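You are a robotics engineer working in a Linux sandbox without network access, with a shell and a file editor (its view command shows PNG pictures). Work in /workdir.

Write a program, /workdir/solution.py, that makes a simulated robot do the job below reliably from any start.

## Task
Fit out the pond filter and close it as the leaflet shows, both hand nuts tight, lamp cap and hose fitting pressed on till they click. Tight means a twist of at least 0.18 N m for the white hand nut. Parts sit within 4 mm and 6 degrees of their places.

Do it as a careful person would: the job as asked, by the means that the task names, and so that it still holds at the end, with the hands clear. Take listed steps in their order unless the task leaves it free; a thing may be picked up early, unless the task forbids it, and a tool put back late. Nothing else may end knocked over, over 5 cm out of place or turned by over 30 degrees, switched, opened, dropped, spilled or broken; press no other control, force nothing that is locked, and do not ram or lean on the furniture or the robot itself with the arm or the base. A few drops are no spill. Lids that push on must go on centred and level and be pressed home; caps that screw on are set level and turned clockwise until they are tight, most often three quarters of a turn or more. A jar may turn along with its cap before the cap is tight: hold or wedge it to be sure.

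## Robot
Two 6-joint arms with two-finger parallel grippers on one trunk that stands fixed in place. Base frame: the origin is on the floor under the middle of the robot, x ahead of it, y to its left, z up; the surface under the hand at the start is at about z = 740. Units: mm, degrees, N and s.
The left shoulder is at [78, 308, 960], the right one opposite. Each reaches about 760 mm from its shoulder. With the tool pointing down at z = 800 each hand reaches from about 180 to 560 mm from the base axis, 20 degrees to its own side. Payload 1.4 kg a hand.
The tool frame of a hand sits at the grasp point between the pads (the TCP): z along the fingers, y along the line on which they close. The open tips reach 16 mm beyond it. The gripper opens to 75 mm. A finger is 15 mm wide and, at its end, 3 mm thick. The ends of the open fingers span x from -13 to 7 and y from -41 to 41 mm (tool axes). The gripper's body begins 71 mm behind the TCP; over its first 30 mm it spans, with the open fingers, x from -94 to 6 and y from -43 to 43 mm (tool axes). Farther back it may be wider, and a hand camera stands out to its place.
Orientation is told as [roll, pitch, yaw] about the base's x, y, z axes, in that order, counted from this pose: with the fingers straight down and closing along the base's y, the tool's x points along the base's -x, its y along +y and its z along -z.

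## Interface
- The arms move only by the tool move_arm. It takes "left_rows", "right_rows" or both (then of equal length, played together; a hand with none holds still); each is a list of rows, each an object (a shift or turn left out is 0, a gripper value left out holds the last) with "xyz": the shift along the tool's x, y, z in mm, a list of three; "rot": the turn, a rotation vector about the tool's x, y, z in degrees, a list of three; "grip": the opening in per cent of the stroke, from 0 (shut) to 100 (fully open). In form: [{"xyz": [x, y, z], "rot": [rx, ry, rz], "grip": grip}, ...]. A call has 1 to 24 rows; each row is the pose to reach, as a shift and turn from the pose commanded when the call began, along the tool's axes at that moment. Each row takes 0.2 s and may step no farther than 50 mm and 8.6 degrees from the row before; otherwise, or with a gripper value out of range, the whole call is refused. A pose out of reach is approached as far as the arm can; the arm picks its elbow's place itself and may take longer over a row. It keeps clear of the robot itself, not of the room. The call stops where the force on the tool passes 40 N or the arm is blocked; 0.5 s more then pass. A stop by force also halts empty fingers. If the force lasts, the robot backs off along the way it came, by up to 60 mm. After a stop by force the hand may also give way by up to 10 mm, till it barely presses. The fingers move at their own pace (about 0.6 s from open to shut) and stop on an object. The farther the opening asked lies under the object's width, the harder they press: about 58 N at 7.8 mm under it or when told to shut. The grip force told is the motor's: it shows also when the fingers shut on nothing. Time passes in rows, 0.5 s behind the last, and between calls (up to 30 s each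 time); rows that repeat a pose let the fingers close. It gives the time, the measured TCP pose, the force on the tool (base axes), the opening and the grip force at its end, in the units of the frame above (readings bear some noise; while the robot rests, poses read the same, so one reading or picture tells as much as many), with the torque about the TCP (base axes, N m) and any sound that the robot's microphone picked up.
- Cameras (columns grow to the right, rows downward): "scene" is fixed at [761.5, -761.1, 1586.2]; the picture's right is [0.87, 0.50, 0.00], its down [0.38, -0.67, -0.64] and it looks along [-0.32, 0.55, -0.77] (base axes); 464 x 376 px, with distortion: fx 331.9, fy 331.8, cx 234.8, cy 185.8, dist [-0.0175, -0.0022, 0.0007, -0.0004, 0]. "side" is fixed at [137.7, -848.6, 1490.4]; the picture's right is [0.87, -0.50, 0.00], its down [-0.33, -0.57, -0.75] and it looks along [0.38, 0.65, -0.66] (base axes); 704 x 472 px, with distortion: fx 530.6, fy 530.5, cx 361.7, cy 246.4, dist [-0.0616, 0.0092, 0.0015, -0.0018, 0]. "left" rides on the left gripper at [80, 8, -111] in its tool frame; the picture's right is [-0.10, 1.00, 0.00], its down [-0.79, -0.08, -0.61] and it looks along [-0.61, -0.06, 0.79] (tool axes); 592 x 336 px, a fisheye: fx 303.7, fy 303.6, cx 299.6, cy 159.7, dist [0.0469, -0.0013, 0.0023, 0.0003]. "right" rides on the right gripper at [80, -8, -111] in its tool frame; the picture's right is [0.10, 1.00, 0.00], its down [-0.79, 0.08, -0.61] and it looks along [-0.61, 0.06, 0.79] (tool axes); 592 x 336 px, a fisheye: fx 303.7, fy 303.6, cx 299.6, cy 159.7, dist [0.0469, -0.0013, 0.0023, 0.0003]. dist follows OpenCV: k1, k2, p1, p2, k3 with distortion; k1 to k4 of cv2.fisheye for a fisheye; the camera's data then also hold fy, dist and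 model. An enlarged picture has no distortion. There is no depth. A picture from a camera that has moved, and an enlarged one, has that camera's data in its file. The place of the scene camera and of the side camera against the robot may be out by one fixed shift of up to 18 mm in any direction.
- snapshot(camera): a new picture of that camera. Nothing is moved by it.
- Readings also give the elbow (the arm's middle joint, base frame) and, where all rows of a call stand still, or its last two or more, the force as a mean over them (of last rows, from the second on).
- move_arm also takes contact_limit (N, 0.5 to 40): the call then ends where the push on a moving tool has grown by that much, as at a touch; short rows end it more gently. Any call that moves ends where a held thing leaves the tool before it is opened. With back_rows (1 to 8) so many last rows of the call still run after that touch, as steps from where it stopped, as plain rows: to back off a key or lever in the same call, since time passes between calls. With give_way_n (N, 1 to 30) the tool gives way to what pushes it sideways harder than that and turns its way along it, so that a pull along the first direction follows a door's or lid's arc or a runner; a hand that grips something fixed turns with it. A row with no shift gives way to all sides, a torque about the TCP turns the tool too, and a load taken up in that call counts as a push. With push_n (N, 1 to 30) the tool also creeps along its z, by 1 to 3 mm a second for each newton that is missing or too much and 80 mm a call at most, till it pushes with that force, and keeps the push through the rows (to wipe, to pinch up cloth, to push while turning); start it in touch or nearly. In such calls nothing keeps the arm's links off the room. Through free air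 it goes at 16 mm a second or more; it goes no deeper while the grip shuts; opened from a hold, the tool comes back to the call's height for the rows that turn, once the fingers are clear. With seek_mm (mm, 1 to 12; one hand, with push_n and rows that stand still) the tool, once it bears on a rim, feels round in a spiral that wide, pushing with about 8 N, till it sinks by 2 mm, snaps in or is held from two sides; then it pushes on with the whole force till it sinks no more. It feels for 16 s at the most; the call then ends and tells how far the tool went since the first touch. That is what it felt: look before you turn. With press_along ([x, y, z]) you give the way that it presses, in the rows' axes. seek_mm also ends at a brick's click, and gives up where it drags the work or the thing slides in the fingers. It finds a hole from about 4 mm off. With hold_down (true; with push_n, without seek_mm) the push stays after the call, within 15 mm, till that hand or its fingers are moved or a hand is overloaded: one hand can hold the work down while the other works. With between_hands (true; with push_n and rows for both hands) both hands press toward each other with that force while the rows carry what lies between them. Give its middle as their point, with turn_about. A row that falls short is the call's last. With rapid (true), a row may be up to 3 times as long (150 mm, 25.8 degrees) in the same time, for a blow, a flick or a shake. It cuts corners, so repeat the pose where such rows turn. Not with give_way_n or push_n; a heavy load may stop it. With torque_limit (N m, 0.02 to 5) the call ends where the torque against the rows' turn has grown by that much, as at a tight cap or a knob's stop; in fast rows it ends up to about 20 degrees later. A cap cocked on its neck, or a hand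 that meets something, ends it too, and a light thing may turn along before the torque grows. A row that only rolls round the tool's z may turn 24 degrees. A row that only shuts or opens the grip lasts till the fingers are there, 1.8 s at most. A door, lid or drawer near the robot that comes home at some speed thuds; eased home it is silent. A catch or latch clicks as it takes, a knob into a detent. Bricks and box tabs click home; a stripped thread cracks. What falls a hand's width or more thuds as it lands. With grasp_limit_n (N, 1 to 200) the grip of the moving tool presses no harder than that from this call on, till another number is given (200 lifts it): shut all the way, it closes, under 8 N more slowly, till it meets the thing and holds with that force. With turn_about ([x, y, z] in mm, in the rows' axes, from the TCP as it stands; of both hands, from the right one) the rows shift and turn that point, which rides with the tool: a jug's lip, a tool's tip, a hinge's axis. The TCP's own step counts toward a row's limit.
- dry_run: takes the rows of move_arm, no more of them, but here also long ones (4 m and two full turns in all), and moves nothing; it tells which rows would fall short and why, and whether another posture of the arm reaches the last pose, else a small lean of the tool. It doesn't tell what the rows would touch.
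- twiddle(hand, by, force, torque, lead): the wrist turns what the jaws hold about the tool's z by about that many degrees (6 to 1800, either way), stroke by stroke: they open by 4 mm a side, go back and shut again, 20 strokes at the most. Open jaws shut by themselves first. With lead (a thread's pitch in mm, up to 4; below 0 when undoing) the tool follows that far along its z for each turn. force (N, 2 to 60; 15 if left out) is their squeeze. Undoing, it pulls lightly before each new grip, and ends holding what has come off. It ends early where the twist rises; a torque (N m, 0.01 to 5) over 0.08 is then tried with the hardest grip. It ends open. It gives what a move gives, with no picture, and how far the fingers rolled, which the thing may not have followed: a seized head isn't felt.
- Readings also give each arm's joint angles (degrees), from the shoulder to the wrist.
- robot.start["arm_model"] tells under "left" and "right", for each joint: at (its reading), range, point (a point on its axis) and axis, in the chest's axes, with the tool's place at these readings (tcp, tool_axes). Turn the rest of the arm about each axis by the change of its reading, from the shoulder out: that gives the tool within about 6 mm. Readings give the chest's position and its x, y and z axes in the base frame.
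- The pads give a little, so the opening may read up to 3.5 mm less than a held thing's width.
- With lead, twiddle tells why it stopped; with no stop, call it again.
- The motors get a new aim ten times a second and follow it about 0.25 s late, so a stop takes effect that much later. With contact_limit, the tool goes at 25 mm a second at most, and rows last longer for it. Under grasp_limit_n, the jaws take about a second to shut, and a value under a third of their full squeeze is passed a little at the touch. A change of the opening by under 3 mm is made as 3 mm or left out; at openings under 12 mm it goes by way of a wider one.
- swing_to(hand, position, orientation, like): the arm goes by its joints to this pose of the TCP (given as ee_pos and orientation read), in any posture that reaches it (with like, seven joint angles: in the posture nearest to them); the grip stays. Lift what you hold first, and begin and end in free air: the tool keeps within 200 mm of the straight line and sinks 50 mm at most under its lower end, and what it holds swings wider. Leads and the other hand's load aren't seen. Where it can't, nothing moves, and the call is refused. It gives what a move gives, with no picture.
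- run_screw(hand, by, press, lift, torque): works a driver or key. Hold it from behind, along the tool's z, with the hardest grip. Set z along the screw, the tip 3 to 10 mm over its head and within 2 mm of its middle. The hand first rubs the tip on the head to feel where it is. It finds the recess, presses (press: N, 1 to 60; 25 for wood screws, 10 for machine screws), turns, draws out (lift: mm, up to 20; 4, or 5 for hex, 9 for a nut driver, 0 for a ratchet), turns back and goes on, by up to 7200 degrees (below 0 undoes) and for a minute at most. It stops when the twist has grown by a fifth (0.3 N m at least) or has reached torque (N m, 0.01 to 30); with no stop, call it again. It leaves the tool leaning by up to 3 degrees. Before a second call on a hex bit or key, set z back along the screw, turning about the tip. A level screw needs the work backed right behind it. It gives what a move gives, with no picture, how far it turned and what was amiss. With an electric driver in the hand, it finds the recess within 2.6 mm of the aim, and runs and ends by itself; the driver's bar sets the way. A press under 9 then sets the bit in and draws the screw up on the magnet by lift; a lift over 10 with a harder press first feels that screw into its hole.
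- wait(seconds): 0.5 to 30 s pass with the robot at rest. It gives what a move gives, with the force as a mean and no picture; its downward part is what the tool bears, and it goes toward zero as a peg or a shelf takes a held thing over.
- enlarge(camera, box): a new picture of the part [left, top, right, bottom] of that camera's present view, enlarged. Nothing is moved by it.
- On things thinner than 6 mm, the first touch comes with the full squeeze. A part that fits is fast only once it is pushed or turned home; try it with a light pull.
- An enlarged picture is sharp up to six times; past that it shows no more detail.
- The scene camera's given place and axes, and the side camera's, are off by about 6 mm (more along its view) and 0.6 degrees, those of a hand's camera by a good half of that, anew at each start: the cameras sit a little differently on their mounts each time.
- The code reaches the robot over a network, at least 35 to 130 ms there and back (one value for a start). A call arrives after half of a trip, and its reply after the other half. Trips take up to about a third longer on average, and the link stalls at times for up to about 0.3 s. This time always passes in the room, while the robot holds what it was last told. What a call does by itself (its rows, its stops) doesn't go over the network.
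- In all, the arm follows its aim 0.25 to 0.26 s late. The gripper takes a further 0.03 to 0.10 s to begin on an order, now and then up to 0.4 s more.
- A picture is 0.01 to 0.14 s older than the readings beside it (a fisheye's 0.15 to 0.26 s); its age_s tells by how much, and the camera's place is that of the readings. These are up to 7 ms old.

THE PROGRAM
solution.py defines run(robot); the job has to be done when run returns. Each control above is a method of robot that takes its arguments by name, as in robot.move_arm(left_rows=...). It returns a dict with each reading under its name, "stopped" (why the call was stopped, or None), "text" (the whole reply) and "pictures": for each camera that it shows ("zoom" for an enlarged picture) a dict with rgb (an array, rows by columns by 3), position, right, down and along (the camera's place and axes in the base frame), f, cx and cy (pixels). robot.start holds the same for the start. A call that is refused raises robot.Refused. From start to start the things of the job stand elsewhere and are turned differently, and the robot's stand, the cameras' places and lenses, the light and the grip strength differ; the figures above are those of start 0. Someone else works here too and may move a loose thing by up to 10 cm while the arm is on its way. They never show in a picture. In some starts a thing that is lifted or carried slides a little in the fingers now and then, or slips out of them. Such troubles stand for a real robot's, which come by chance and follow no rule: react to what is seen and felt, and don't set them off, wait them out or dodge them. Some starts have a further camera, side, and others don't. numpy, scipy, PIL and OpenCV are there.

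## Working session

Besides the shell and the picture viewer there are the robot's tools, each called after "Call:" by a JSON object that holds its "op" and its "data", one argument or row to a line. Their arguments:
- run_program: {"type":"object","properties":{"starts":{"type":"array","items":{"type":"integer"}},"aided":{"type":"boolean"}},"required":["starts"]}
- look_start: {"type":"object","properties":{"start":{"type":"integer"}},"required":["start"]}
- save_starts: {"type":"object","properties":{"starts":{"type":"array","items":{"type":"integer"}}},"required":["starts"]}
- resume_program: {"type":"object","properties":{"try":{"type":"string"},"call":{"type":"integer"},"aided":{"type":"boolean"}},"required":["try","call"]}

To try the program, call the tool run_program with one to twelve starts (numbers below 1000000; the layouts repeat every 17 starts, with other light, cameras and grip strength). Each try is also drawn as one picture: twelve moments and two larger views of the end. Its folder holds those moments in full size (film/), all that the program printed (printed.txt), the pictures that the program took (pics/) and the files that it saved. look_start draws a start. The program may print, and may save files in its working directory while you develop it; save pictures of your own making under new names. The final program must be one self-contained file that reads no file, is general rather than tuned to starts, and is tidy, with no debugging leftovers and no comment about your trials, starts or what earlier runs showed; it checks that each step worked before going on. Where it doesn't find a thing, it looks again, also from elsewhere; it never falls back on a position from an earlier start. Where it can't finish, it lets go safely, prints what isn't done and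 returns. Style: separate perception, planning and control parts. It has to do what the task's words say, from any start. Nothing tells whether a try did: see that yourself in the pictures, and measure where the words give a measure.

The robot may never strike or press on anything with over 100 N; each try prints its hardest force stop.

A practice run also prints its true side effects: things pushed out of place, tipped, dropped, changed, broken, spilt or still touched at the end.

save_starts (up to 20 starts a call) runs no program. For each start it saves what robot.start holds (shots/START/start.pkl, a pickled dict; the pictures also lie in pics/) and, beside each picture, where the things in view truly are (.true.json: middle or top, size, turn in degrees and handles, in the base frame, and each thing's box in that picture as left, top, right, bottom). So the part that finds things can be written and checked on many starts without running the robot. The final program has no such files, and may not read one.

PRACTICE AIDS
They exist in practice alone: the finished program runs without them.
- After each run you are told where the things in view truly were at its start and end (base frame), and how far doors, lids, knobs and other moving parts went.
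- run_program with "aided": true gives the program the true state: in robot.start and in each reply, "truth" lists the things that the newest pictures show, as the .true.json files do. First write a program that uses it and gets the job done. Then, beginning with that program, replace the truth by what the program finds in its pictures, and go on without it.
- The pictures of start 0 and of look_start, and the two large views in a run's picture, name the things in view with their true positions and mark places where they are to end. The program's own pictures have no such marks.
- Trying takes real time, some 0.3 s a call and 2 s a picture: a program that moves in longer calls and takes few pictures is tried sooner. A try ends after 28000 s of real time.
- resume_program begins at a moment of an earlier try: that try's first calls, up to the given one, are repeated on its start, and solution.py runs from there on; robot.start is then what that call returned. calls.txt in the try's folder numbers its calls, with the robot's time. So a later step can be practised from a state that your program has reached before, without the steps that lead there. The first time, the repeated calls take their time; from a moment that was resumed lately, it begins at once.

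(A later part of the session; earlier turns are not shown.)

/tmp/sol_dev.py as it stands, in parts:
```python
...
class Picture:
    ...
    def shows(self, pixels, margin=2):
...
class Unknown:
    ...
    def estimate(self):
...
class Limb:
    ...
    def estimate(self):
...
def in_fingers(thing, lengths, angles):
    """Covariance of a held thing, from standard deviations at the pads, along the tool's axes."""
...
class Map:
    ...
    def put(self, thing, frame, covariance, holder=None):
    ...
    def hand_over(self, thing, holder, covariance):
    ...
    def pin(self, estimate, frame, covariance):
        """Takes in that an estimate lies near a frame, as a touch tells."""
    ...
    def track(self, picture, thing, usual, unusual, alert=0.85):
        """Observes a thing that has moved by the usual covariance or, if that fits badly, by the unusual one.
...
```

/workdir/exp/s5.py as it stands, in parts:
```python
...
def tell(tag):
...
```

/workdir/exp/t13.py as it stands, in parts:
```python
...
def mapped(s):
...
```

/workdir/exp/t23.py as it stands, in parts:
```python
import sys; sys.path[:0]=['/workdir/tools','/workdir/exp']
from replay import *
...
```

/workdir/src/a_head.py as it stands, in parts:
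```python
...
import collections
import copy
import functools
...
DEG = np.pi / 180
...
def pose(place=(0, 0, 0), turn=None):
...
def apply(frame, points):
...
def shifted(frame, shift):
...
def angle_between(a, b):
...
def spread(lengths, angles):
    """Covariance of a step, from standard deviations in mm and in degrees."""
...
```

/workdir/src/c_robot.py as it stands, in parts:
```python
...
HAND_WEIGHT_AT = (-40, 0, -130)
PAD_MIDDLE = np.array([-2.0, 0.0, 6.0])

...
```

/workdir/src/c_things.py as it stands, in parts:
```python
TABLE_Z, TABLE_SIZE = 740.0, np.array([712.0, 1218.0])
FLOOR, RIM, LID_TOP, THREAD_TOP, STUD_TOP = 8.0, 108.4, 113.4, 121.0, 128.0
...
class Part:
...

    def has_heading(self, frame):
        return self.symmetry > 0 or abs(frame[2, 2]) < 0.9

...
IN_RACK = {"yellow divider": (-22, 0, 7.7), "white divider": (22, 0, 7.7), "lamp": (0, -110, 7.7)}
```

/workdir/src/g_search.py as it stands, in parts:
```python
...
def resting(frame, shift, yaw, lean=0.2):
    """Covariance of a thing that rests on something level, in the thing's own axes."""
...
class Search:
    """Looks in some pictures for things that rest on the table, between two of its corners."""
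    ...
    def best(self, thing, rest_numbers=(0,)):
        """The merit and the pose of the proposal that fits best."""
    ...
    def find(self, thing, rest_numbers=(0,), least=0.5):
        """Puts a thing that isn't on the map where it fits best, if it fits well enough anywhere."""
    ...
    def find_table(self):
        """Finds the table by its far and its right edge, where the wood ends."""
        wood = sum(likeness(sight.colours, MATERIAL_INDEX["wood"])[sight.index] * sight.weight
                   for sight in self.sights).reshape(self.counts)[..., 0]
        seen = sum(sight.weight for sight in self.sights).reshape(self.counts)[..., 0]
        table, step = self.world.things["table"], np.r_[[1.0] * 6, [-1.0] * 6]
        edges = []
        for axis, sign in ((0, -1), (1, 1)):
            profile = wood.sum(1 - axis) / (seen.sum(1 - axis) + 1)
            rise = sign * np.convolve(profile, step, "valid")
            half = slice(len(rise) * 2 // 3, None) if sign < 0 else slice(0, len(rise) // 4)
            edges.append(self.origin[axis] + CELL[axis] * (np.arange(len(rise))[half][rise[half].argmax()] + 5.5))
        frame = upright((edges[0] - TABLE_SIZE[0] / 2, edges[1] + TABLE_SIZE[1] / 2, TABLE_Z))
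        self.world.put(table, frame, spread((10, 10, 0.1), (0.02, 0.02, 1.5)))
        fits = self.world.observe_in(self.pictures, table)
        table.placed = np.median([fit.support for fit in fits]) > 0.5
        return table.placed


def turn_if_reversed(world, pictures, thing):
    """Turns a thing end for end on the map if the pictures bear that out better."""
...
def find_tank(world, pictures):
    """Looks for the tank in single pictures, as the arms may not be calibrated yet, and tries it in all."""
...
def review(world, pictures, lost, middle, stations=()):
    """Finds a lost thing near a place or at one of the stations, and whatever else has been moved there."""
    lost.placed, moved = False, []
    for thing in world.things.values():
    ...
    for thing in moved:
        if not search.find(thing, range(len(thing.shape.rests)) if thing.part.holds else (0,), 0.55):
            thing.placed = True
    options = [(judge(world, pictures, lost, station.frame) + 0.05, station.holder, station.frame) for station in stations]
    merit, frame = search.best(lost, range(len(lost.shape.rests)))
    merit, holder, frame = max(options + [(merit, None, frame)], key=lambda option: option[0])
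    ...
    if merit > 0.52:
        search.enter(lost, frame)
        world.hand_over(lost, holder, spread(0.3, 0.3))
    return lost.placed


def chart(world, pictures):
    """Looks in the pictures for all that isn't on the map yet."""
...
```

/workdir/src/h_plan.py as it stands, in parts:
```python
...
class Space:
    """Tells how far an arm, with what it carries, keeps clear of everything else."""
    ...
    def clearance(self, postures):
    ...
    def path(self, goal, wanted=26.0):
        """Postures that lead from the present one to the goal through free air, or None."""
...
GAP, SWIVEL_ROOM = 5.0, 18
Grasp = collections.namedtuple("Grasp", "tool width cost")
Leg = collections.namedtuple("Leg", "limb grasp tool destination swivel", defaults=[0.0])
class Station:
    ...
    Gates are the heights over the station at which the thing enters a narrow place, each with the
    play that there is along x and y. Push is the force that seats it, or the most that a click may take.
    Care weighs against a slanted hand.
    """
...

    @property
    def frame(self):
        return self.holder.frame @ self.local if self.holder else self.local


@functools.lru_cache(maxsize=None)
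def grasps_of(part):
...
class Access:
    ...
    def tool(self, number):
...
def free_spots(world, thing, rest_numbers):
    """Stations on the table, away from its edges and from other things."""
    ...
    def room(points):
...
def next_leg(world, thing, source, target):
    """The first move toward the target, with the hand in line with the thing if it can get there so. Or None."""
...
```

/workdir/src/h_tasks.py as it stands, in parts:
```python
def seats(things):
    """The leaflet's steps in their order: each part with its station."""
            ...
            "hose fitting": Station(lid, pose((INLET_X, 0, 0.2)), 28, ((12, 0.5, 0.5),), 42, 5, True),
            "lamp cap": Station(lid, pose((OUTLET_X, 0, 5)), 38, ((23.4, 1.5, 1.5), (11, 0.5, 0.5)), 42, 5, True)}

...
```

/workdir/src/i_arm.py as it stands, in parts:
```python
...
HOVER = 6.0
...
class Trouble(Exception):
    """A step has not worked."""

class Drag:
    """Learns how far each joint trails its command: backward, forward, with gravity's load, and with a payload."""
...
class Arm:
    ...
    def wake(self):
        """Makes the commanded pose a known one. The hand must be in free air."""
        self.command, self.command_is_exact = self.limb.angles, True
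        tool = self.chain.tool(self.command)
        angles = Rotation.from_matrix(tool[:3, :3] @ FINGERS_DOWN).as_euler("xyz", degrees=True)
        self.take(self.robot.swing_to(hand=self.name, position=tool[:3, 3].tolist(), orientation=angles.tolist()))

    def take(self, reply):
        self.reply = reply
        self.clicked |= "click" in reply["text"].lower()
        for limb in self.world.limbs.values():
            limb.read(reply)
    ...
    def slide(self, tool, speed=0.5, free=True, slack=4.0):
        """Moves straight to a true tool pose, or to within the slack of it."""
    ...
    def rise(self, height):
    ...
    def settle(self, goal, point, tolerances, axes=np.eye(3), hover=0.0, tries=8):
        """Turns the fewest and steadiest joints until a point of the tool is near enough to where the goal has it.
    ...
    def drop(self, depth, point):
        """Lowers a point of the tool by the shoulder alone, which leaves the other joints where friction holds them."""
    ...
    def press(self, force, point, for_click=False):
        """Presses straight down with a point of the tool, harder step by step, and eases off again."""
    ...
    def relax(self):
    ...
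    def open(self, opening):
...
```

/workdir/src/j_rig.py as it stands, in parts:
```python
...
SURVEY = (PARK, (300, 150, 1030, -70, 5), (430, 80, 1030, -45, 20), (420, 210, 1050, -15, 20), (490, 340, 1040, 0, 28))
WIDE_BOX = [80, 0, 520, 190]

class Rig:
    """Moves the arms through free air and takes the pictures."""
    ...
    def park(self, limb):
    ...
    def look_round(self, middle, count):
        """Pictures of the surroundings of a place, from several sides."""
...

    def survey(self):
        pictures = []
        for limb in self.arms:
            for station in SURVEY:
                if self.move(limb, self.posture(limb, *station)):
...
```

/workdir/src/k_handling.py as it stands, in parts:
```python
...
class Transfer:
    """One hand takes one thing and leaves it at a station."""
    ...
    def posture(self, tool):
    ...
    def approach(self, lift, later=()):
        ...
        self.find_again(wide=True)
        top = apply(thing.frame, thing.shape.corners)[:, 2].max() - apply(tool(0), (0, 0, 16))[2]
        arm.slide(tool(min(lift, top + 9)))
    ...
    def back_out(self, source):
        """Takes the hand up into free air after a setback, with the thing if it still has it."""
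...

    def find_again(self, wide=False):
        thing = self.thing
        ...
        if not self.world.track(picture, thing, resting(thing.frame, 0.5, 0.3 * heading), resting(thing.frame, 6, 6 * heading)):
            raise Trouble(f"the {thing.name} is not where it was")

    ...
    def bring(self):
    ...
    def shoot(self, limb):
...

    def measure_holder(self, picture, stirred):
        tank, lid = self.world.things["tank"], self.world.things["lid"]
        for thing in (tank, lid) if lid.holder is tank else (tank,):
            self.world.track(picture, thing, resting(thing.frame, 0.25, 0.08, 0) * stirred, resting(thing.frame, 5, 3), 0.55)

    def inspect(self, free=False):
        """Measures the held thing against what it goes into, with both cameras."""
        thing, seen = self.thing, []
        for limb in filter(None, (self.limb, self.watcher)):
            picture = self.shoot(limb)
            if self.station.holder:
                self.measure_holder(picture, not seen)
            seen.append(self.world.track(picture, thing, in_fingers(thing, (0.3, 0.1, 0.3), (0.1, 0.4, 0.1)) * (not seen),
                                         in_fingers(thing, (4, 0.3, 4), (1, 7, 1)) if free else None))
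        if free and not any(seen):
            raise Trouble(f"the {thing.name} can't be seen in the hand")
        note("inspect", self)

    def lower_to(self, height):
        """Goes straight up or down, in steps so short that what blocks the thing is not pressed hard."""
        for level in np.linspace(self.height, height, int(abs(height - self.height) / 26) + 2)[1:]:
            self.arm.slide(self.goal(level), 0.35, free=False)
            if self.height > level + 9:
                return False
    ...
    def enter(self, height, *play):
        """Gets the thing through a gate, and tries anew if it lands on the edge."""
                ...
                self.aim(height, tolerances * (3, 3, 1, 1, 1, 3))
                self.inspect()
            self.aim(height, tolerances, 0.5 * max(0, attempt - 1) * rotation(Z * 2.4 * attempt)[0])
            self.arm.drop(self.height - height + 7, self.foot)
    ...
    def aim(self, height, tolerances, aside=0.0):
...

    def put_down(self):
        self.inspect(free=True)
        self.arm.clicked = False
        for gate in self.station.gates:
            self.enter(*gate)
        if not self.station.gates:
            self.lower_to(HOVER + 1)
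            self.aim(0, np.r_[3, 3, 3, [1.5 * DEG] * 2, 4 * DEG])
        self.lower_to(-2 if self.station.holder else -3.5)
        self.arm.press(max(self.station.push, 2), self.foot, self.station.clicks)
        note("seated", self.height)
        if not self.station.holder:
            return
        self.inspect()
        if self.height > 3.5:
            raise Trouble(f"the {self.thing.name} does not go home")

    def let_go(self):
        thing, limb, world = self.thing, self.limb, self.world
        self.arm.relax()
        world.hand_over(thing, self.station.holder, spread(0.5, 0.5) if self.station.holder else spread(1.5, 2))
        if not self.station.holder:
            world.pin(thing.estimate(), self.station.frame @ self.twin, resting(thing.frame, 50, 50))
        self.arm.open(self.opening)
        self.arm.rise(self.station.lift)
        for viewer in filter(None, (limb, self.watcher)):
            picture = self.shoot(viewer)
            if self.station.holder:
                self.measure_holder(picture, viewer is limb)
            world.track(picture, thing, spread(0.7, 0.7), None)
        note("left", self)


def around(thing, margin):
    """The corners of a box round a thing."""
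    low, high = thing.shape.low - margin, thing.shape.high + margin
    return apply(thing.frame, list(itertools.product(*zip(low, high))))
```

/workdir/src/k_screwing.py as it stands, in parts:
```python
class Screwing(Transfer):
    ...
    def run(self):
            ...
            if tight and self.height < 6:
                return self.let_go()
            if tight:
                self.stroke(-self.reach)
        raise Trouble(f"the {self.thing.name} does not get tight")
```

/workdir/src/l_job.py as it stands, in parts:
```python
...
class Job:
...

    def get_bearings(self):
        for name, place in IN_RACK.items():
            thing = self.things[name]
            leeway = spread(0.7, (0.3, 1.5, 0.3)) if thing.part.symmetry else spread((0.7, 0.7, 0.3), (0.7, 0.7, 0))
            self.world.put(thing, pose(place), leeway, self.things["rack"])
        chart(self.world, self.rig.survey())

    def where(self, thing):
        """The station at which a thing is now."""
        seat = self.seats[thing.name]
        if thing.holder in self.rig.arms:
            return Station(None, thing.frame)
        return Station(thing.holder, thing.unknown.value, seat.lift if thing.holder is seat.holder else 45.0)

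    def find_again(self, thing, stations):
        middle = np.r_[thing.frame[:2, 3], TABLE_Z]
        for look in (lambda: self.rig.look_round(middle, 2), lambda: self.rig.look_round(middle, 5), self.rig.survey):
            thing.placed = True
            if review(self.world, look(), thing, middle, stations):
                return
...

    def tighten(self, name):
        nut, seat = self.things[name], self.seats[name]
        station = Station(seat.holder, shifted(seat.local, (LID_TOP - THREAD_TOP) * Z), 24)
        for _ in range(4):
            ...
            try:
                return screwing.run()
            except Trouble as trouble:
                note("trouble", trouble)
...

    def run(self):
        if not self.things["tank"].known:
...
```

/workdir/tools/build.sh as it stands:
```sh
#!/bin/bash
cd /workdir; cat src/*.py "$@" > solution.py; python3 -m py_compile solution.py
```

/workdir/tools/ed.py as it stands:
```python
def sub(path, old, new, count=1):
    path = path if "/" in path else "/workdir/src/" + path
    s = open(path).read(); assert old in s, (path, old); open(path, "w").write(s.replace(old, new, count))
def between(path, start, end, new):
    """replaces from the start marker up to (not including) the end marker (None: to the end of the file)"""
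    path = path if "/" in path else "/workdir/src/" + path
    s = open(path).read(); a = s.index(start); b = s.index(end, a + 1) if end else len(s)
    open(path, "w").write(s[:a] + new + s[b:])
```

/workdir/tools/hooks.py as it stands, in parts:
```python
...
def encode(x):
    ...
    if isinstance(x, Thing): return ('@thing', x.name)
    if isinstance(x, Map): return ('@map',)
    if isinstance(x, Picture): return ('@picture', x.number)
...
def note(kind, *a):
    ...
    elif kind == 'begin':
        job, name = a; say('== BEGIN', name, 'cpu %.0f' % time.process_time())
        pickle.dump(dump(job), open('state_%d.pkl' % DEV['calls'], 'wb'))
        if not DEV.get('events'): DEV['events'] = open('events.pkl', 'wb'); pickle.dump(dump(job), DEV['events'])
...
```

```bash
cd /workdir; cat > /tmp/e.py <<'E'
import sys; sys.path.insert(0,'/workdir/tools')
from ed import *
sub('i_arm.py','''        self.clicked |= "click" in reply["text"].lower()
''','''        self.clicked |= any(sound in reply["text"] for sound in ("snap", "click"))
''')
sub('i_arm.py','''        self.take(self.robot.swing_to(hand=self.name, position=tool[:3, 3].tolist(), orientation=angles.tolist()))
''','''        try:
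            self.take(self.robot.swing_to(hand=self.name, position=tool[:3, 3].tolist(), orientation=angles.tolist()))
        except self.robot.Refused:
            self.command, self.command_is_exact = command, False
''')
sub('i_arm.py','''        self.command, self.command_is_exact = self.limb.angles, True
''','''        command, self.command, self.command_is_exact = self.command, self.limb.angles, True
''')
sub('h_tasks.py','(11, 0.5, 0.5)), 42, 5, True)}','(11, 0.5, 0.5)), 16, 5, True)}')
sub('h_plan.py','Push is the force that seats it, or the most that a click may take.\n    Care weighs','Push is the force with which the fingers seat it.\n    Care weighs')
sub('c_robot.py','PAD_MIDDLE = np.array([-2.0, 0.0, 6.0])','PAD_MIDDLE, FINGERTIP = np.array([-2.0, 0.0, 6.0]), np.array([0.0, 0.0, 16.0])')
sub('k_handling.py','apply(tool(0), (0, 0, 16))[2]','apply(tool(0), FINGERTIP)[2]')
between('k_handling.py','    def measure_holder(','    def lower_to(','''    def measure_holder(self, picture, stirred):
        """Tells whether the tank, or the lid on it, is where the map has it. None if too little shows."""
        tank, lid = self.world.things["tank"], self.world.things["lid"]
        return verdict([self.world.track(picture, thing, resting(thing.frame, 0.25, 0.08, 0) * stirred,
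                                         resting(thing.frame, 5, 3), 0.55)
                        for thing in ((tank, lid) if lid.holder is tank else (tank,))])

    def inspect(self, slipped=False):
        """Measures the held thing against what it goes into, with both cameras. Tells whether it was seen."""
        thing, seen, holder_seen = self.thing, [], []
        for limb in filter(None, (self.limb, self.watcher)):
            picture = self.shoot(limb)
            if self.station.holder:
                holder_seen.append(self.measure_holder(picture, not seen))
            usual = in_fingers(thing, (0.3, 0.1, 0.3), (0.1, 0.4, 0.1)) * (not seen)
            unusual = in_fingers(thing, (4, 0.3, 4), (1, 7, 1)) if slipped else None
            seen.append(self.world.track(picture, thing, usual, unusual))
        note("inspect", self)
        if verdict(holder_seen) is False:
            raise Moved(self.world.things["tank"])
        return any(seen)

''')
sub('k_handling.py','''                self.inspect()
            self.aim(''','''                self.inspect(slipped=attempt > 1)
            self.aim(''')
between('k_handling.py','    def put_down(','def around(','''    def put_down(self):
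        station = self.station
        if not self.inspect(slipped=True):
            raise Trouble(f"the {self.thing.name} can't be seen in the hand")
        self.arm.clicked = False
        for gate in station.gates:
            self.enter(*gate)
        if not station.gates:
            self.lower_to(HOVER + 1)
            self.aim(0, np.r_[3, 3, 3, [1.5 * DEG] * 2, 4 * DEG])
        self.lower_to(-2 if station.holder else -3.5)
        for force in (max(station.push, 2), 22):
            self.arm.press(force, self.foot, station.clicks)
            note("seated", self.height)
            if station.clicks or not station.gates:
                return
            self.inspect()
            if self.height < 3.2:
                return
        if self.height > 4.5:
            raise Trouble(f"the {self.thing.name} does not go home")

    def let_go(self):
        thing, world, station = self.thing, self.world, self.station
        self.arm.relax()
        world.hand_over(thing, station.holder, spread(0.5, 0.5) if station.gates else spread(1.5, 2))
        if station.clicks:
            world.put(thing, shifted(station.local, 2.5 * Z * (not self.arm.clicked)), spread(0.7, 0.5), station.holder)
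        elif not station.gates:
            world.pin(thing.estimate(), station.frame @ self.twin, resting(thing.frame, 50, 50))
        self.arm.open(self.opening)
        self.arm.rise(station.lift)

    def press_home(self):
        """Presses with the fingertips on a thing that sits in its place, until it clicks."""
        arm, thing = self.arm, self.thing
        top = apply(thing.frame, Z * thing.shape.high[2])
        above = shifted(self.limb.frame, top + 9 * Z - apply(self.limb.frame, FINGERTIP))
        arm.rise(max(0, above[2, 3] - self.limb.frame[2, 3]))
        arm.open(15)
        arm.slide(above, 0.3)
        arm.settle(above, FINGERTIP, np.r_[1.5, 1.5, 3, [3 * DEG] * 3])
        arm.drop(11, FINGERTIP)
        arm.press(42, FINGERTIP, for_click=True)
        arm.rise(30)
        arm.open(self.opening)
        if not arm.clicked:
            raise Trouble(f"the {thing.name} does not click")
        self.world.put(thing, self.station.local, spread(0.7, 0.5), self.station.holder)

    def check(self):
        """Makes sure that the thing has stayed where it was left."""
        thing, station, seen = self.thing, self.station, []
        if station.clicks and not self.arm.clicked:
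            self.press_home()
        for viewer in filter(None, (self.limb, self.watcher)):
            picture = self.shoot(viewer)
            if station.holder:
                self.measure_holder(picture, viewer is self.limb)
            seen.append(self.world.track(picture, thing, spread(0.7, 0.7), spread(3, 4), 0.6))
        note("left", self)
        miss = apply(thing.frame, thing.shape.centre) - apply(station.frame @ self.twin, thing.shape.centre)
        amiss = np.linalg.norm(miss) > 5.5 or angle_between(thing.frame[:3, 2], station.frame[:3, 2]) > 7 * DEG
        if not station.clicks and (verdict(seen) is False or (station.gates and amiss)):
            raise Trouble(f"the {thing.name} has not stayed in its place")


def verdict(findings):
    """True if any picture showed a thing where it should be, None if none could tell."""
    return max((finding for finding in findings if finding is not None), default=None)


''')
sub('i_arm.py','''class Drag:''','''class Moved(Trouble):
    """A thing is not where the map has it."""

    def __init__(self, thing):
        super().__init__(f"the {thing.name} is not where it was")
        self.thing = thing


class Drag:''')
sub('k_handling.py','''            raise Trouble(f"the {thing.name} is not where it was")''','''            raise Moved(thing)''')
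sub('g_search.py','''        if not search.find(thing, range(len(thing.shape.rests)) if thing.part.holds else (0,), 0.55):
''','''        if not search.find(thing, thing.part.rest_numbers, 0.55):
''')
sub('g_search.py','search.best(lost, range(len(lost.shape.rests)))','search.best(lost, lost.part.rest_numbers)')
sub('g_search.py','''        world.hand_over(lost, holder, spread(0.3, 0.3))
''','''        world.hand_over(lost, holder, spread(0.3, 0.3))
    if world.things["tank"] in moved + [lost] and world.things["tank"].placed:
        turn_if_reversed(world, pictures, world.things["tank"])
''')
sub('c_things.py','''    def has_heading(''','''    @property
    def rest_numbers(self):
        """Which of its shape's rests it may be found in."""
        return range(len(self.shape.rests) if self.holds else 1)

    def has_heading(''')
between('l_job.py','    def get_bearings(','    def where(','''    def get_bearings(self):
        for name, place in IN_RACK.items():
            thing = self.things[name]
            leeway = spread(0.7, (0.3, 1.5, 0.3)) if thing.part.symmetry else spread((0.7, 0.7, 0.3), (0.7, 0.7, 0))
            self.world.put(thing, pose(place), leeway, self.things["rack"])
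        chart(self.world, self.rig.survey())
        self.search_for(self.things.values())

    def search_for(self, things):
        """Looks over the table from other places for as long as one of the things is not on the map."""
        for look in [lambda: self.rig.survey(SECOND_SURVEY)] + [
                functools.partial(self.rig.look_round, np.array([470, y, TABLE_Z]), 5) for y in (0, 330, -330)]:
            if not all(thing.known for thing in things):
                note("missing", [thing.name for thing in things if not thing.known])
                chart(self.world, look(), thorough=True)
            if not all(self.things[name].known for name in ("table", "tank", "leaflet")):
                raise Trouble("the tank, the leaflet or the table can't be found")

''')
between('l_job.py','    def find_again(','    def tighten(','''    def find_again(self, thing, stations=()):
        middle = np.r_[thing.frame[:2, 3], TABLE_Z]
        for look in (lambda: self.rig.look_round(middle, 2), lambda: self.rig.look_round(middle, 5), self.rig.survey):
            thing.placed = True
            if review(self.world, look(), thing, middle, stations):
                return
        self.search_for([thing])
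        if not thing.known:
            raise Trouble(f"the {thing.name} can't be found")

    def fit(self, name):
        thing, seat = self.things[name], self.seats[name]
        self.search_for([thing])
        if not thing.known:
            raise Trouble(f"the {name} can't be found")
        source = self.where(thing)
        for _ in range(10):
            in_hand = thing.holder in self.rig.arms
            source = source if in_hand else self.where(thing)
            leg = next_leg(self.world, thing, self.where(thing), seat)
            if leg is None:
                raise Trouble(f"the {name} is out of reach")
            note("leg", thing.route, leg.swivel / DEG)
            transfer = Transfer(self.rig, thing, leg)
            try:
                if not in_hand:
                    transfer.take(source.lift)
                transfer.bring()
                transfer.put_down()
                transfer.let_go()
                transfer.check()
                if leg.destination is seat:
                    return
            except Trouble as trouble:
                note("trouble", trouble)
                transfer.back_out(source)
                if isinstance(trouble, Moved) and trouble.thing is not thing:
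                    self.find_again(trouble.thing)
                if thing.holder is not leg.limb:
                    self.find_again(thing, [station for station in (source, leg.destination) if station.holder])
        raise Trouble(f"the {name} could not be fitted")

''')
sub('l_job.py','''                return screwing.run()
''','''                return screwing.run()
''')
between('l_job.py','    def run(self):',None,'''    def set_down(self, thing):
        """Leaves a thing that is still in a hand on the table."""
        limb = thing.holder
        for station in free_spots(self.world, thing, thing.part.rest_numbers):
            transfer = Transfer(self.rig, thing, Leg(limb, Grasp(None, thing.width, 0), limb.frame, station))
            with contextlib.suppress(Trouble):
                transfer.bring()
                transfer.lower_to(-3)
                return transfer.let_go()
        self.world.hand_over(thing, None, spread(5, 5))
        self.rig.arms[limb].open(thing.width + 2 * GAP)

    def withdraw(self):
        """Empties the hands and takes them away from the work."""
        for thing in self.things.values():
            if thing.holder in self.rig.arms:
                with contextlib.suppress(Trouble):
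                    self.set_down(thing)
        for limb in 2 * list(self.rig.arms):
            with contextlib.suppress(Trouble):
                self.rig.park(limb)

    def work(self):
        if not self.things["tank"].known:
            self.get_bearings()
        for name in self.seats:
            if name not in self.done:
                note("begin", self, name)
                self.fit(name)
                if "nut" in name:
                    self.tighten(name)
                self.done.append(name)

    def run(self):
        try:
            self.work()
            print("The filter is fitted out and closed.")
        except (Trouble, self.rig.robot.Refused) as trouble:
            print(f"Stopped: {trouble}. Not done: {', '.join(name for name in self.seats if name not in self.done)}.")
        finally:
            self.withdraw()


def run(robot):
    Job(robot).run()
''')
sub('a_head.py','import copy','import contextlib\nimport copy')
sub('j_rig.py','WIDE_BOX =','SECOND_SURVEY = ((250, 460, 1020, 25, 5), (240, 250, 1000, -50, -10), (380, 20, 1060, -70, 20), (520, 160, 1070, -20, 30),\n                 (440, 420, 1040, 25, 20))\nWIDE_BOX =')
sub('j_rig.py','''    def survey(self):''','''    def survey(self, stations=SURVEY):''')
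sub('j_rig.py','for station in SURVEY:','for station in stations:')
between('g_search.py','def chart(',None,'''def chart(world, pictures, thorough=False):
    """Looks in the pictures for all that isn't on the map yet; if thorough, also for what has fallen over."""
    things = world.things
    if not (pictures and (things["tank"].known or find_tank(world, pictures))):
        return
    search = Search(world, pictures, high=(980, 760))
    for thing in things.values():
        if not thing.placed and thing is not things["table"]:
            search.find(thing, thing.part.rest_numbers if thorough or thing.name == "hose fitting" else (0,))
    if not things["table"].known:
        search.find_table()
''')
sub('k_screwing.py','''                return self.let_go()
''','''                self.let_go()
                return self.check()
''')
sub('l_job.py','''(LID_TOP - THREAD_TOP) * Z), 24)''','''(LID_TOP - THREAD_TOP) * Z), 24, seat.gates)''')
E
python /tmp/e.py; tools/build.sh tools/hooks.py; python - <<'E'
import sys; sys.path[:0]=['/workdir/exp']
from t13 import *
W=mapped(5)
for l in W.limbs.values():
    sp=Space(W,l)
    for st in SECOND_SURVEY:
        q=Rig.posture(l,*st); print(l.name,st,round(l.room(q)/DEG),sp.clearance(q).round())
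E
```

```text
left (250, 460, 1020, 25, 5) 8 40.0
left (240, 250, 1000, -50, -10) 2 40.0
left (380, 20, 1060, -70, 20) 0 40.0
left (520, 160, 1070, -20, 30) 4 40.0
left (440, 420, 1040, 25, 20) 15 40.0
right (250, 460, 1020, 25, 5) 11 40.0
right (240, 250, 1000, -50, -10) 5 40.0
right (380, 20, 1060, -70, 20) 3 40.0
right (520, 160, 1070, -20, 30) 3 40.0
right (440, 420, 1040, 25, 20) 17 40.0
```

```bash
cd /workdir; cat > /tmp/e.py <<'E'
import sys; sys.path.insert(0,'/workdir/tools')
from ed import *
sub('j_rig.py','(240, 250, 1000, -50, -10), (380, 20, 1060, -70, 20), (520, 160, 1070, -20, 30)','(250, 250, 990, -40, 0), (380, 30, 1015, -65, 22), (520, 160, 1040, -20, 33)')
sub('l_job.py','''            if not all(self.things[name].known for name in ("table", "tank", "leaflet")):
                raise Trouble("the tank, the leaflet or the table can't be found")
''','''        for thing in things:
            if not thing.known and thing.name != "leaflet":
                raise Trouble(f"the {thing.name} can't be found")
''')
sub('l_job.py','''        self.search_for(self.things.values())
''','''        with contextlib.suppress(Trouble):
            self.search_for(self.things.values())
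        self.search_for([self.things["tank"]])
''')
sub('l_job.py','''        self.search_for([thing])
        if not thing.known:
            raise Trouble(f"the {thing.name} can't be found")
''','''        self.search_for([thing])
''')
sub('l_job.py','''        if not thing.known:
            raise Trouble(f"the {name} can't be found")
''','')
sub('l_job.py','if not thing.known and thing.name != "leaflet":','if not thing.known:')
sub('g_search.py','''        search.find_table()
''','''        things["table"].placed = search.find_table() or thorough
''')
sub('g_search.py','''        table.placed = np.median([fit.support for fit in fits]) > 0.5
        return table.placed
''','''        return bool(fits) and np.median([fit.support for fit in fits]) > 0.5
''')
sub('g_search.py','''where the wood ends."""''','''where the wood ends. Tells whether its edges agree."""''')
sub('/workdir/tools/hooks.py',"'cpu %.0f' % time.process_time())\n","'cpu %.0f' % time.process_time())\n")
E
python /tmp/e.py; tools/build.sh tools/hooks.py; echo '{}' > dev.json; sed -n 25,45p src/l_job.py; du -sh runs; df -h /workdir | tail -1; cp -r src backups/src_c7b; (while true; do free -m | awk '/Mem/{print $3}'; sleep 10; done > /tmp/mem.txt 2>&1 &)
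```

```text
    def search_for(self, things):
        """Looks over the table from other places for as long as one of the things is not on the map."""
        for look in [lambda: self.rig.survey(SECOND_SURVEY)] + [
                functools.partial(self.rig.look_round, np.array([470, y, TABLE_Z]), 5) for y in (0, 330, -330)]:
            if not all(thing.known for thing in things):
                note("missing", [thing.name for thing in things if not thing.known])
                chart(self.world, look(), thorough=True)
        for thing in things:
            if not thing.known:
                raise Trouble(f"the {thing.name} can't be found")

    def where(self, thing):
        """The station at which a thing is now."""
        seat = self.seats[thing.name]
        if thing.holder in self.rig.arms:
            return Station(None, thing.frame)
        return Station(thing.holder, thing.unknown.value, seat.lift if thing.holder is seat.holder else 45.0)

    def find_again(self, thing, stations=()):
        middle = np.r_[thing.frame[:2, 3], TABLE_Z]
1.9G	runs
/dev/vda        252G  3.9G   78G   5% /
```

Call:
{"op": "run_program", "data": {
  "starts": [17,18,19,20,21,22]
}}

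```text
start 17: the program ran to its end; ended at 763 s after 456 calls; force stops 0; side effects: none; picture: runs/029_start17/film.png
truly, at the start (base frame, mm): filter tank middle [516.0, -55.0, 804.0], turned -108.0 degrees; yellow divider middle [269.0, 13.0, 792.0], turned 17.0 degrees; white divider middle [311.0, 26.0, 792.0], turned 17.0 degrees; grey standpipe middle [496.0, 177.0, 784.0], turned 92.0 degrees; orange cartridge middle [392.0, 269.0, 786.0], turned -172.0 degrees; purple cartridge middle [364.0, 446.0, 786.0], turned -68.0 degrees; blue filter pad middle [673.0, 272.0, 787.0], turned 38.0 degrees; red filter pad middle [321.0, 204.0, 787.0], turned 13.0 degrees; green filter pad middle [522.0, 237.0, 787.0], turned -98.0 degrees; black filter brush middle [359.0, 355.0, 786.0], turned -10.0 degrees; black filter brush middle [546.0, 425.0, 786.0], turned 0.0 degrees; black filter brush middle [486.0, 302.0, 786.0], turned 152.0 degrees; green filter lid middle [432.0, -351.0, 755.0], turned 2.0 degrees; ultraviolet lamp middle [321.0, -86.0, 801.0], turned -73.0 degrees; white hand nut middle [411.0, -510.0, 749.0], turned 23.0 degrees; white hand nut middle [479.0, -477.0, 749.0], turned 146.0 degrees
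truly, at the end (base frame, mm): filter tank middle [516.0, -55.0, 804.0], turned -108.0 degrees; yellow divider middle [535.0, 6.0, 792.0], turned 72.0 degrees; white divider middle [504.0, -94.0, 792.0], turned -108.0 degrees; grey standpipe middle [491.0, -135.0, 792.0], turned 89.0 degrees; orange cartridge middle [392.0, 269.0, 786.0], turned -172.0 degrees; purple cartridge middle [369.0, 446.0, 786.0], turned -68.0 degrees; blue filter pad middle [530.0, -13.0, 795.0], turned 72.0 degrees; red filter pad middle [520.0, -43.0, 795.0], turned -108.0 degrees; green filter pad middle [510.0, -75.0, 795.0], turned -108.0 degrees; black filter brush middle [545.0, 35.0, 794.0], turned -44.0 degrees; black filter brush middle [502.0, 49.0, 794.0], turned -35.0 degrees; black filter brush middle [588.0, 22.0, 794.0], turned 146.0 degrees; green filter lid middle [432.0, -351.0, 755.0], turned 2.0 degrees; ultraviolet lamp middle [321.0, -86.0, 801.0], turned -73.0 degrees; white hand nut middle [411.0, -510.0, 749.0], turned 23.0 degrees; white hand nut middle [479.0, -477.0, 749.0], turned 146.0 degrees
line 2598, in wrapper
    pickle.dump((DEV['calls'], method, encode(a), encode(k)), DEV['events']); DEV['events'].flush()
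    ~~~~~~~~~~~^^^^^^^^^^^^^^^^^^^^^^^^^^^^^^^^^^^^^^^^^^^^^^^^^^^^^^^^^^^^^
_pickle.PicklingError: Can't pickle <class '<run_path>.Shape'>: import of module '<run_path>' failed

done 9 calls 456 cpu 82

start 18: the program ran to its end; ended at 2194 s after 1123 calls; force stops 0; side effects: none; picture: runs/029_start18/film.png
truly, at the start (base frame, mm): filter tank middle [472.0, -8.0, 804.0], turned -80.0 degrees; yellow divider middle [238.0, 18.0, 792.0], turned 15.0 degrees; white divider middle [280.0, 29.0, 792.0], turned 15.0 degrees; grey standpipe middle [301.0, 144.0, 784.0], turned -103.0 degrees; orange cartridge middle [624.0, 225.0, 786.0], turned -105.0 degrees; purple cartridge middle [568.0, 427.0, 786.0], turned -147.0 degrees; blue filter pad middle [444.0, 459.0, 787.0], turned -19.0 degrees; red filter pad middle [499.0, 234.0, 787.0], turned -91.0 degrees; green filter pad middle [248.0, 355.0, 787.0], turned -164.0 degrees; black filter brush middle [570.0, 304.0, 786.0], turned -131.0 degrees; black filter brush middle [387.0, 222.0, 786.0], turned -32.0 degrees; black filter brush middle [284.0, 225.0, 786.0], turned 27.0 degrees; green filter lid middle [479.0, -291.0, 755.0], turned -1.0 degrees; ultraviolet lamp middle [286.0, -83.0, 801.0], turned -75.0 degrees; white hand nut middle [275.0, -427.0, 749.0], turned 146.0 degrees; white hand nut middle [374.0, -419.0, 749.0], turned -166.0 degrees
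truly, at the end (base frame, mm): filter tank middle [472.0, -8.0, 804.0], turned -81.0 degrees; yellow divider middle [461.0, 55.0, 792.0], turned 99.0 degrees; white divider middle [479.0, -49.0, 792.0], turned -81.0 degrees; grey standpipe middle [486.0, -91.0, 792.0], turned -96.0 degrees; orange cartridge middle [441.0, -99.0, 794.0], turned -173.0 degrees; purple cartridge middle [530.0, -83.0, 794.0], turned 115.0 degrees; blue filter pad middle [466.0, 35.0, 795.0], turned -81.0 degrees; red filter pad middle [471.0, 3.0, 795.0], turned -81.0 degrees; green filter pad middle [476.0, -29.0, 795.0], turned -81.0 degrees; black filter brush middle [412.0, 79.0, 794.0], turned -125.0 degrees; black filter brush middle [500.0, 93.0, 794.0], turned -9.0 degrees; black filter brush middle [456.0, 86.0, 794.0], turned -26.0 degrees; green filter lid middle [472.0, -9.0, 863.0], turned -81.0 degrees; ultraviolet lamp middle [485.0, -92.0, 826.0], turned 86.0 degrees; white hand nut middle [495.0, -148.0, 862.0], turned -126.0 degrees; white hand nut middle [449.0, 132.0, 862.0], turned -118.0 degrees
line 2598, in wrapper
    pickle.dump((DEV['calls'], method, encode(a), encode(k)), DEV['events']); DEV['events'].flush()
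    ~~~~~~~~~~~^^^^^^^^^^^^^^^^^^^^^^^^^^^^^^^^^^^^^^^^^^^^^^^^^^^^^^^^^^^^^
_pickle.PicklingError: Can't pickle <class '<run_path>.Shape'>: import of module '<run_path>' failed

done 15 calls 1123 cpu 142

start 19: the program ran to its end; ended at 2443 s after 1317 calls; force stops 0; side effects: none; picture: runs/029_start19/film.png
truly, at the start (base frame, mm): filter tank middle [533.0, 47.0, 804.0], turned 79.0 degrees; yellow divider middle [337.0, 151.0, 792.0], turned -14.0 degrees; white divider middle [380.0, 140.0, 792.0], turned -14.0 degrees; grey standpipe middle [339.0, 487.0, 784.0], turned 161.0 degrees; orange cartridge middle [264.0, 446.0, 786.0], turned 39.0 degrees; purple cartridge middle [350.0, 361.0, 786.0], turned -18.0 degrees; blue filter pad middle [727.0, 326.0, 787.0], turned -79.0 degrees; red filter pad middle [471.0, 269.0, 787.0], turned -85.0 degrees; green filter pad middle [500.0, 341.0, 787.0], turned -99.0 degrees; black filter brush middle [489.0, 428.0, 786.0], turned 120.0 degrees; black filter brush middle [619.0, 482.0, 786.0], turned 98.0 degrees; black filter brush middle [444.0, 515.0, 786.0], turned -38.0 degrees; green filter lid middle [446.0, -220.0, 755.0], turned 1.0 degrees; ultraviolet lamp middle [330.0, 39.0, 801.0], turned -104.0 degrees; white hand nut middle [401.0, -378.0, 749.0], turned -71.0 degrees; white hand nut middle [257.0, -421.0, 749.0], turned 68.0 degrees
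truly, at the end (base frame, mm): filter tank middle [532.0, 48.0, 804.0], turned 79.0 degrees; yellow divider middle [521.0, -15.0, 792.0], turned -101.0 degrees; white divider middle [540.0, 88.0, 792.0], turned 79.0 degrees; grey standpipe middle [548.0, 130.0, 792.0], turned 135.0 degrees; orange cartridge middle [593.0, 122.0, 794.0], turned -35.0 degrees; purple cartridge middle [504.0, 139.0, 794.0], turned -46.0 degrees; blue filter pad middle [525.0, 4.0, 795.0], turned -101.0 degrees; red filter pad middle [531.0, 36.0, 795.0], turned -101.0 degrees; green filter pad middle [536.0, 69.0, 795.0], turned -101.0 degrees; black filter brush middle [558.0, -54.0, 794.0], turned 92.0 degrees; black filter brush middle [470.0, -37.0, 794.0], turned 70.0 degrees; black filter brush middle [514.0, -46.0, 794.0], turned -95.0 degrees; green filter lid middle [532.0, 47.0, 863.0], turned 79.0 degrees; ultraviolet lamp middle [549.0, 129.0, 826.0], turned 125.0 degrees; white hand nut middle [505.0, -91.0, 862.0], turned 42.0 degrees; white hand nut middle [559.0, 187.0, 862.0], turned -55.0 degrees
line 2598, in wrapper
    pickle.dump((DEV['calls'], method, encode(a), encode(k)), DEV['events']); DEV['events'].flush()
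    ~~~~~~~~~~~^^^^^^^^^^^^^^^^^^^^^^^^^^^^^^^^^^^^^^^^^^^^^^^^^^^^^^^^^^^^^
_pickle.PicklingError: Can't pickle <class '<run_path>.Shape'>: import of module '<run_path>' failed

done 15 calls 1317 cpu 144

start 20: the program ran to its end; ended at 99 s after 37 calls; force stops 0; side effects: none; picture: runs/029_start20/film.png
truly, at the start (base frame, mm): filter tank middle [421.0, 44.0, 804.0], turned -99.0 degrees; yellow divider middle [208.0, 119.0, 792.0], turned -10.0 degrees; white divider middle [251.0, 111.0, 792.0], turned -10.0 degrees; grey standpipe middle [570.0, 69.0, 784.0], turned 151.0 degrees; orange cartridge middle [390.0, 392.0, 786.0], turned -138.0 degrees; purple cartridge middle [484.0, 471.0, 786.0], turned 145.0 degrees; blue filter pad middle [647.0, 443.0, 787.0], turned -178.0 degrees; red filter pad middle [503.0, 263.0, 787.0], turned -86.0 degrees; green filter pad middle [513.0, 392.0, 787.0], turned -97.0 degrees; black filter brush middle [201.0, 255.0, 786.0], turned -102.0 degrees; black filter brush middle [253.0, 382.0, 786.0], turned -47.0 degrees; black filter brush middle [220.0, 455.0, 786.0], turned -140.0 degrees; green filter lid middle [410.0, -222.0, 755.0], turned 0.0 degrees; ultraviolet lamp middle [209.0, 7.0, 801.0], turned -100.0 degrees; white hand nut middle [276.0, -407.0, 749.0], turned -124.0 degrees; white hand nut middle [501.0, -358.0, 749.0], turned 172.0 degrees
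truly, at the end (base frame, mm): filter tank middle [421.0, 44.0, 804.0], turned -99.0 degrees; yellow divider middle [208.0, 119.0, 792.0], turned -10.0 degrees; white divider middle [251.0, 111.0, 792.0], turned -10.0 degrees; grey standpipe middle [570.0, 69.0, 784.0], turned 151.0 degrees; orange cartridge middle [390.0, 392.0, 786.0], turned -138.0 degrees; purple cartridge middle [484.0, 471.0, 786.0], turned 145.0 degrees; blue filter pad middle [647.0, 443.0, 787.0], turned -178.0 degrees; red filter pad middle [503.0, 263.0, 787.0], turned -86.0 degrees; green filter pad middle [513.0, 392.0, 787.0], turned -97.0 degrees; black filter brush middle [201.0, 255.0, 786.0], turned -102.0 degrees; black filter brush middle [253.0, 382.0, 786.0], turned -47.0 degrees; black filter brush middle [220.0, 455.0, 786.0], turned -140.0 degrees; green filter lid middle [410.0, -222.0, 755.0], turned 0.0 degrees; ultraviolet lamp middle [209.0, 7.0, 801.0], turned -100.0 degrees; white hand nut middle [276.0, -407.0, 749.0], turned -124.0 degrees; white hand nut middle [501.0, -358.0, 749.0], turned 172.0 degrees
line 2598, in wrapper
    pickle.dump((DEV['calls'], method, encode(a), encode(k)), DEV['events']); DEV['events'].flush()
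    ~~~~~~~~~~~^^^^^^^^^^^^^^^^^^^^^^^^^^^^^^^^^^^^^^^^^^^^^^^^^^^^^^^^^^^^^
_pickle.PicklingError: Can't pickle <class '<run_path>.Shape'>: import of module '<run_path>' failed

done 0 calls 37 cpu 32

start 21: the program ran to its end; ended at 744 s after 437 calls; force stops 0; side effects: none; picture: runs/029_start21/film.png
truly, at the start (base frame, mm): filter tank middle [458.0, 36.0, 804.0], turned -86.0 degrees; yellow divider middle [262.0, 44.0, 792.0], turned -1.0 degrees; white divider middle [306.0, 43.0, 792.0], turned -1.0 degrees; grey standpipe middle [582.0, 45.0, 784.0], turned 109.0 degrees; orange cartridge middle [568.0, 268.0, 786.0], turned 80.0 degrees; purple cartridge middle [736.0, 430.0, 786.0], turned 41.0 degrees; blue filter pad middle [298.0, 432.0, 787.0], turned 23.0 degrees; red filter pad middle [441.0, 263.0, 787.0], turned -65.0 degrees; green filter pad middle [436.0, 523.0, 787.0], turned 23.0 degrees; black filter brush middle [637.0, 378.0, 786.0], turned -2.0 degrees; black filter brush middle [258.0, 180.0, 786.0], turned 85.0 degrees; black filter brush middle [430.0, 358.0, 786.0], turned -18.0 degrees; green filter lid middle [460.0, -222.0, 755.0], turned 0.0 degrees; ultraviolet lamp middle [280.0, -67.0, 801.0], turned -91.0 degrees; white hand nut middle [474.0, -351.0, 749.0], turned -85.0 degrees; white hand nut middle [690.0, -384.0, 749.0], turned 73.0 degrees
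truly, at the end (base frame, mm): filter tank middle [458.0, 36.0, 804.0], turned -86.0 degrees; yellow divider middle [455.0, 100.0, 792.0], turned 94.0 degrees; white divider middle [462.0, -4.0, 792.0], turned -86.0 degrees; grey standpipe middle [582.0, 45.0, 784.0], turned 109.0 degrees; orange cartridge middle [568.0, 268.0, 786.0], turned 80.0 degrees; purple cartridge middle [736.0, 430.0, 786.0], turned 41.0 degrees; blue filter pad middle [457.0, 82.0, 795.0], turned -86.0 degrees; red filter pad middle [459.0, 49.0, 795.0], turned -86.0 degrees; green filter pad middle [459.0, 16.0, 795.0], turned -86.0 degrees; black filter brush middle [452.0, 131.0, 794.0], turned 15.0 degrees; black filter brush middle [497.0, 134.0, 794.0], turned 118.0 degrees; black filter brush middle [407.0, 128.0, 794.0], turned -16.0 degrees; green filter lid middle [460.0, -222.0, 755.0], turned 0.0 degrees; ultraviolet lamp middle [280.0, -67.0, 801.0], turned -90.0 degrees; white hand nut middle [474.0, -351.0, 749.0], turned -85.0 degrees; white hand nut middle [690.0, -384.0, 749.0], turned 73.0 degrees
line 2598, in wrapper
    pickle.dump((DEV['calls'], method, encode(a), encode(k)), DEV['events']); DEV['events'].flush()
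    ~~~~~~~~~~~^^^^^^^^^^^^^^^^^^^^^^^^^^^^^^^^^^^^^^^^^^^^^^^^^^^^^^^^^^^^^
_pickle.PicklingError: Can't pickle <class '<run_path>.Shape'>: import of module '<run_path>' failed

done 8 calls 437 cpu 79

start 22: the program ran to its end; ended at 1983 s after 991 calls; force stops 0; side effects: none; picture: runs/029_start22/film.png
truly, at the start (base frame, mm): filter tank middle [420.0, 50.0, 804.0], turned -90.0 degrees; yellow divider middle [233.0, 17.0, 792.0], turned -9.0 degrees; white divider middle [277.0, 10.0, 792.0], turned -9.0 degrees; grey standpipe middle [343.0, 283.0, 784.0], turned -109.0 degrees; orange cartridge middle [526.0, 537.0, 786.0], turned -107.0 degrees; purple cartridge middle [235.0, 265.0, 786.0], turned -137.0 degrees; blue filter pad middle [499.0, 343.0, 787.0], turned -59.0 degrees; red filter pad middle [561.0, 123.0, 787.0], turned -168.0 degrees; green filter pad middle [405.0, 513.0, 787.0], turned -88.0 degrees; black filter brush middle [609.0, 432.0, 786.0], turned -51.0 degrees; black filter brush middle [236.0, 390.0, 786.0], turned 140.0 degrees; black filter brush middle [390.0, 384.0, 786.0], turned -164.0 degrees; green filter lid middle [410.0, -222.0, 755.0], turned 0.0 degrees; ultraviolet lamp middle [237.0, -95.0, 801.0], turned -99.0 degrees; white hand nut middle [392.0, -347.0, 749.0], turned -115.0 degrees; white hand nut middle [637.0, -291.0, 749.0], turned -148.0 degrees
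truly, at the end (base frame, mm): filter tank middle [420.0, 50.0, 804.0], turned -90.0 degrees; yellow divider middle [421.0, 114.0, 792.0], turned 90.0 degrees; white divider middle [421.0, 9.0, 792.0], turned -90.0 degrees; grey standpipe middle [420.0, -34.0, 792.0], turned 161.0 degrees; orange cartridge middle [375.0, -34.0, 794.0], turned -138.0 degrees; purple cartridge middle [466.0, -34.0, 794.0], turned 151.0 degrees; blue filter pad middle [421.0, 94.0, 795.0], turned -90.0 degrees; red filter pad middle [421.0, 61.0, 795.0], turned -91.0 degrees; green filter pad middle [421.0, 29.0, 795.0], turned -90.0 degrees; black filter brush middle [466.0, 145.0, 794.0], turned -68.0 degrees; black filter brush middle [420.0, 145.0, 794.0], turned 47.0 degrees; black filter brush middle [375.0, 146.0, 794.0], turned -180.0 degrees; green filter lid middle [420.0, 50.0, 863.0], turned -90.0 degrees; ultraviolet lamp middle [254.0, 166.0, 793.0], turned 30.0 degrees; white hand nut middle [420.0, 192.0, 862.0], turned -33.0 degrees; white hand nut middle [420.0, -92.0, 862.0], turned -124.0 degrees
Stopped: the lamp could not be fitted. Not done: lamp, hose fitting, lamp cap.
done 14 calls 991 cpu 151
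```

```bash
cd /workdir; sort -n /tmp/mem.txt | tail -1; python - <<'E'
import sys; sys.path.insert(0,'/workdir/tools')
from ed import *
sub('/workdir/tools/hooks.py',"    if isinstance(x, Map): return","    if isinstance(x, Shape): return None\n    if isinstance(x, Map): return")
E
cat > tools/sum.sh <<'E'
#!/bin/bash
cd /workdir; for r in runs/$1*; do echo "## $r $(grep -c . $r/log.txt) $(tail -2 $r/printed.txt | tr '\n' ' ' | cut -c1-150)"; awk '/BEGIN/{b=$5" "$6} /trouble|missing|review|reply s|Error/{print $1, "[" b "]", substr($0,14,'${2:-130}')}' $r/log.txt | grep -v "torque grew" | head -${3:-12}; done
E
chmod +x tools/sum.sh; tools/sum.sh 029
```

```text
1736
## runs/029_start17 500  done 9 calls 456 cpu 82 
445 [purple cartridge] reply stopped in row 6 (left hand): the held thing left the tool; the commanded pose is now the measured one ['stopped in row 6 (l
445 [purple cartridge] trouble stopped in row 6 (left hand): the held thing left the tool; the commanded pose is now the measured one
453 [purple cartridge] review [] [] [np.float64(0.95), np.float64(0.2), np.float64(0.22), np.float64(0.43)] [[  1.    0.    0.  382.4]
if [purple cartridge] (self.world, look(), thing, middle, stations):
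File [purple cartridge] ion.py", line 1400, in review
_pickle.PicklingError: [purple cartridge] ingError: Can't pickle <class '<run_path>.Shape'>: import of module '<run_path>' failed
## runs/029_start18 1198  done 15 calls 1123 cpu 142 
649 [nut 1] trouble the nut 1 does not go in
1019 [nut 2] trouble the fingers missed the nut 2
1116 [hose fitting] trouble the hose fitting is not where it was
1120 [hose fitting] review [] [np.float64(0.13)] [np.float64(0.72), np.float64(0.21), np.float64(0.25), np.float64(0.34), np.float64(0.32), np.float64
if [hose fitting] (self.world, look(), thing, middle, stations):
File [hose fitting] ion.py", line 1400, in review
_pickle.PicklingError: [hose fitting] ingError: Can't pickle <class '<run_path>.Shape'>: import of module '<run_path>' failed
## runs/029_start19 1372  done 15 calls 1317 cpu 144 
749 [nut 1] reply stopped in row 4 (right hand): the held thing left the tool; the commanded pose is now the measured one ['stopped in row 4 (
749 [nut 1] trouble stopped in row 4 (right hand): the held thing left the tool; the commanded pose is now the measured one
1041 [nut 2] reply stopped in row 4 (left hand): the held thing left the tool; the commanded pose is now the measured one ['stopped in row 4 (l
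1041 [nut 2] trouble stopped in row 4 (left hand): the held thing left the tool; the commanded pose is now the measured one
1309 [hose fitting] trouble the hose fitting is not where it was
1314 [hose fitting] review [] [] [np.float64(0.89), np.float64(0.38), np.float64(0.65), np.float64(0.3), np.float64(0.27), np.float64(0.25)] [[  -0.2 
if [hose fitting] (self.world, look(), thing, middle, stations):
File [hose fitting] ion.py", line 1400, in review
_pickle.PicklingError: [hose fitting] ingError: Can't pickle <class '<run_path>.Shape'>: import of module '<run_path>' failed
## runs/029_start20 52  done 0 calls 37 cpu 32 
29 [yellow divider] trouble the yellow divider is not where it was
35 [yellow divider] review ['brush 1'] [np.float64(0.87), np.float64(0.05)] [np.float64(0.85), np.float64(0.12), np.float64(0.17), np.float64(0.23)] [
if [yellow divider] (self.world, look(), thing, middle, stations):
File [yellow divider] ion.py", line 1400, in review
_pickle.PicklingError: [yellow divider] ingError: Can't pickle <class '<run_path>.Shape'>: import of module '<run_path>' failed
## runs/029_start21 512  done 8 calls 437 cpu 79 
429 [standpipe cpu] trouble the standpipe is not where it was
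435 [standpipe cpu] review ['hose fitting'] [np.float64(0.14)] [np.float64(0.29), np.float64(0.33), np.float64(0.33), np.float64(0.35), np.float64(0.7
if [standpipe cpu] (self.world, look(), thing, middle, stations):
File [standpipe cpu] ion.py", line 1400, in review
_pickle.PicklingError: [standpipe cpu] ingError: Can't pickle <class '<run_path>.Shape'>: import of module '<run_path>' failed
## runs/029_start22 978 Stopped: the lamp could not be fitted. Not done: lamp, hose fitting, lamp cap. done 14 calls 991 cpu 151 
972 [lamp cpu] trouble there is no free way
973 [lamp cpu] trouble there is no free way
974 [lamp cpu] trouble there is no free way
975 [lamp cpu] trouble there is no free way
976 [lamp cpu] trouble there is no free way
977 [lamp cpu] trouble there is no free way
978 [lamp cpu] trouble there is no free way
979 [lamp cpu] trouble there is no free way
980 [lamp cpu] trouble there is no free way
981 [lamp cpu] trouble there is no free way
```

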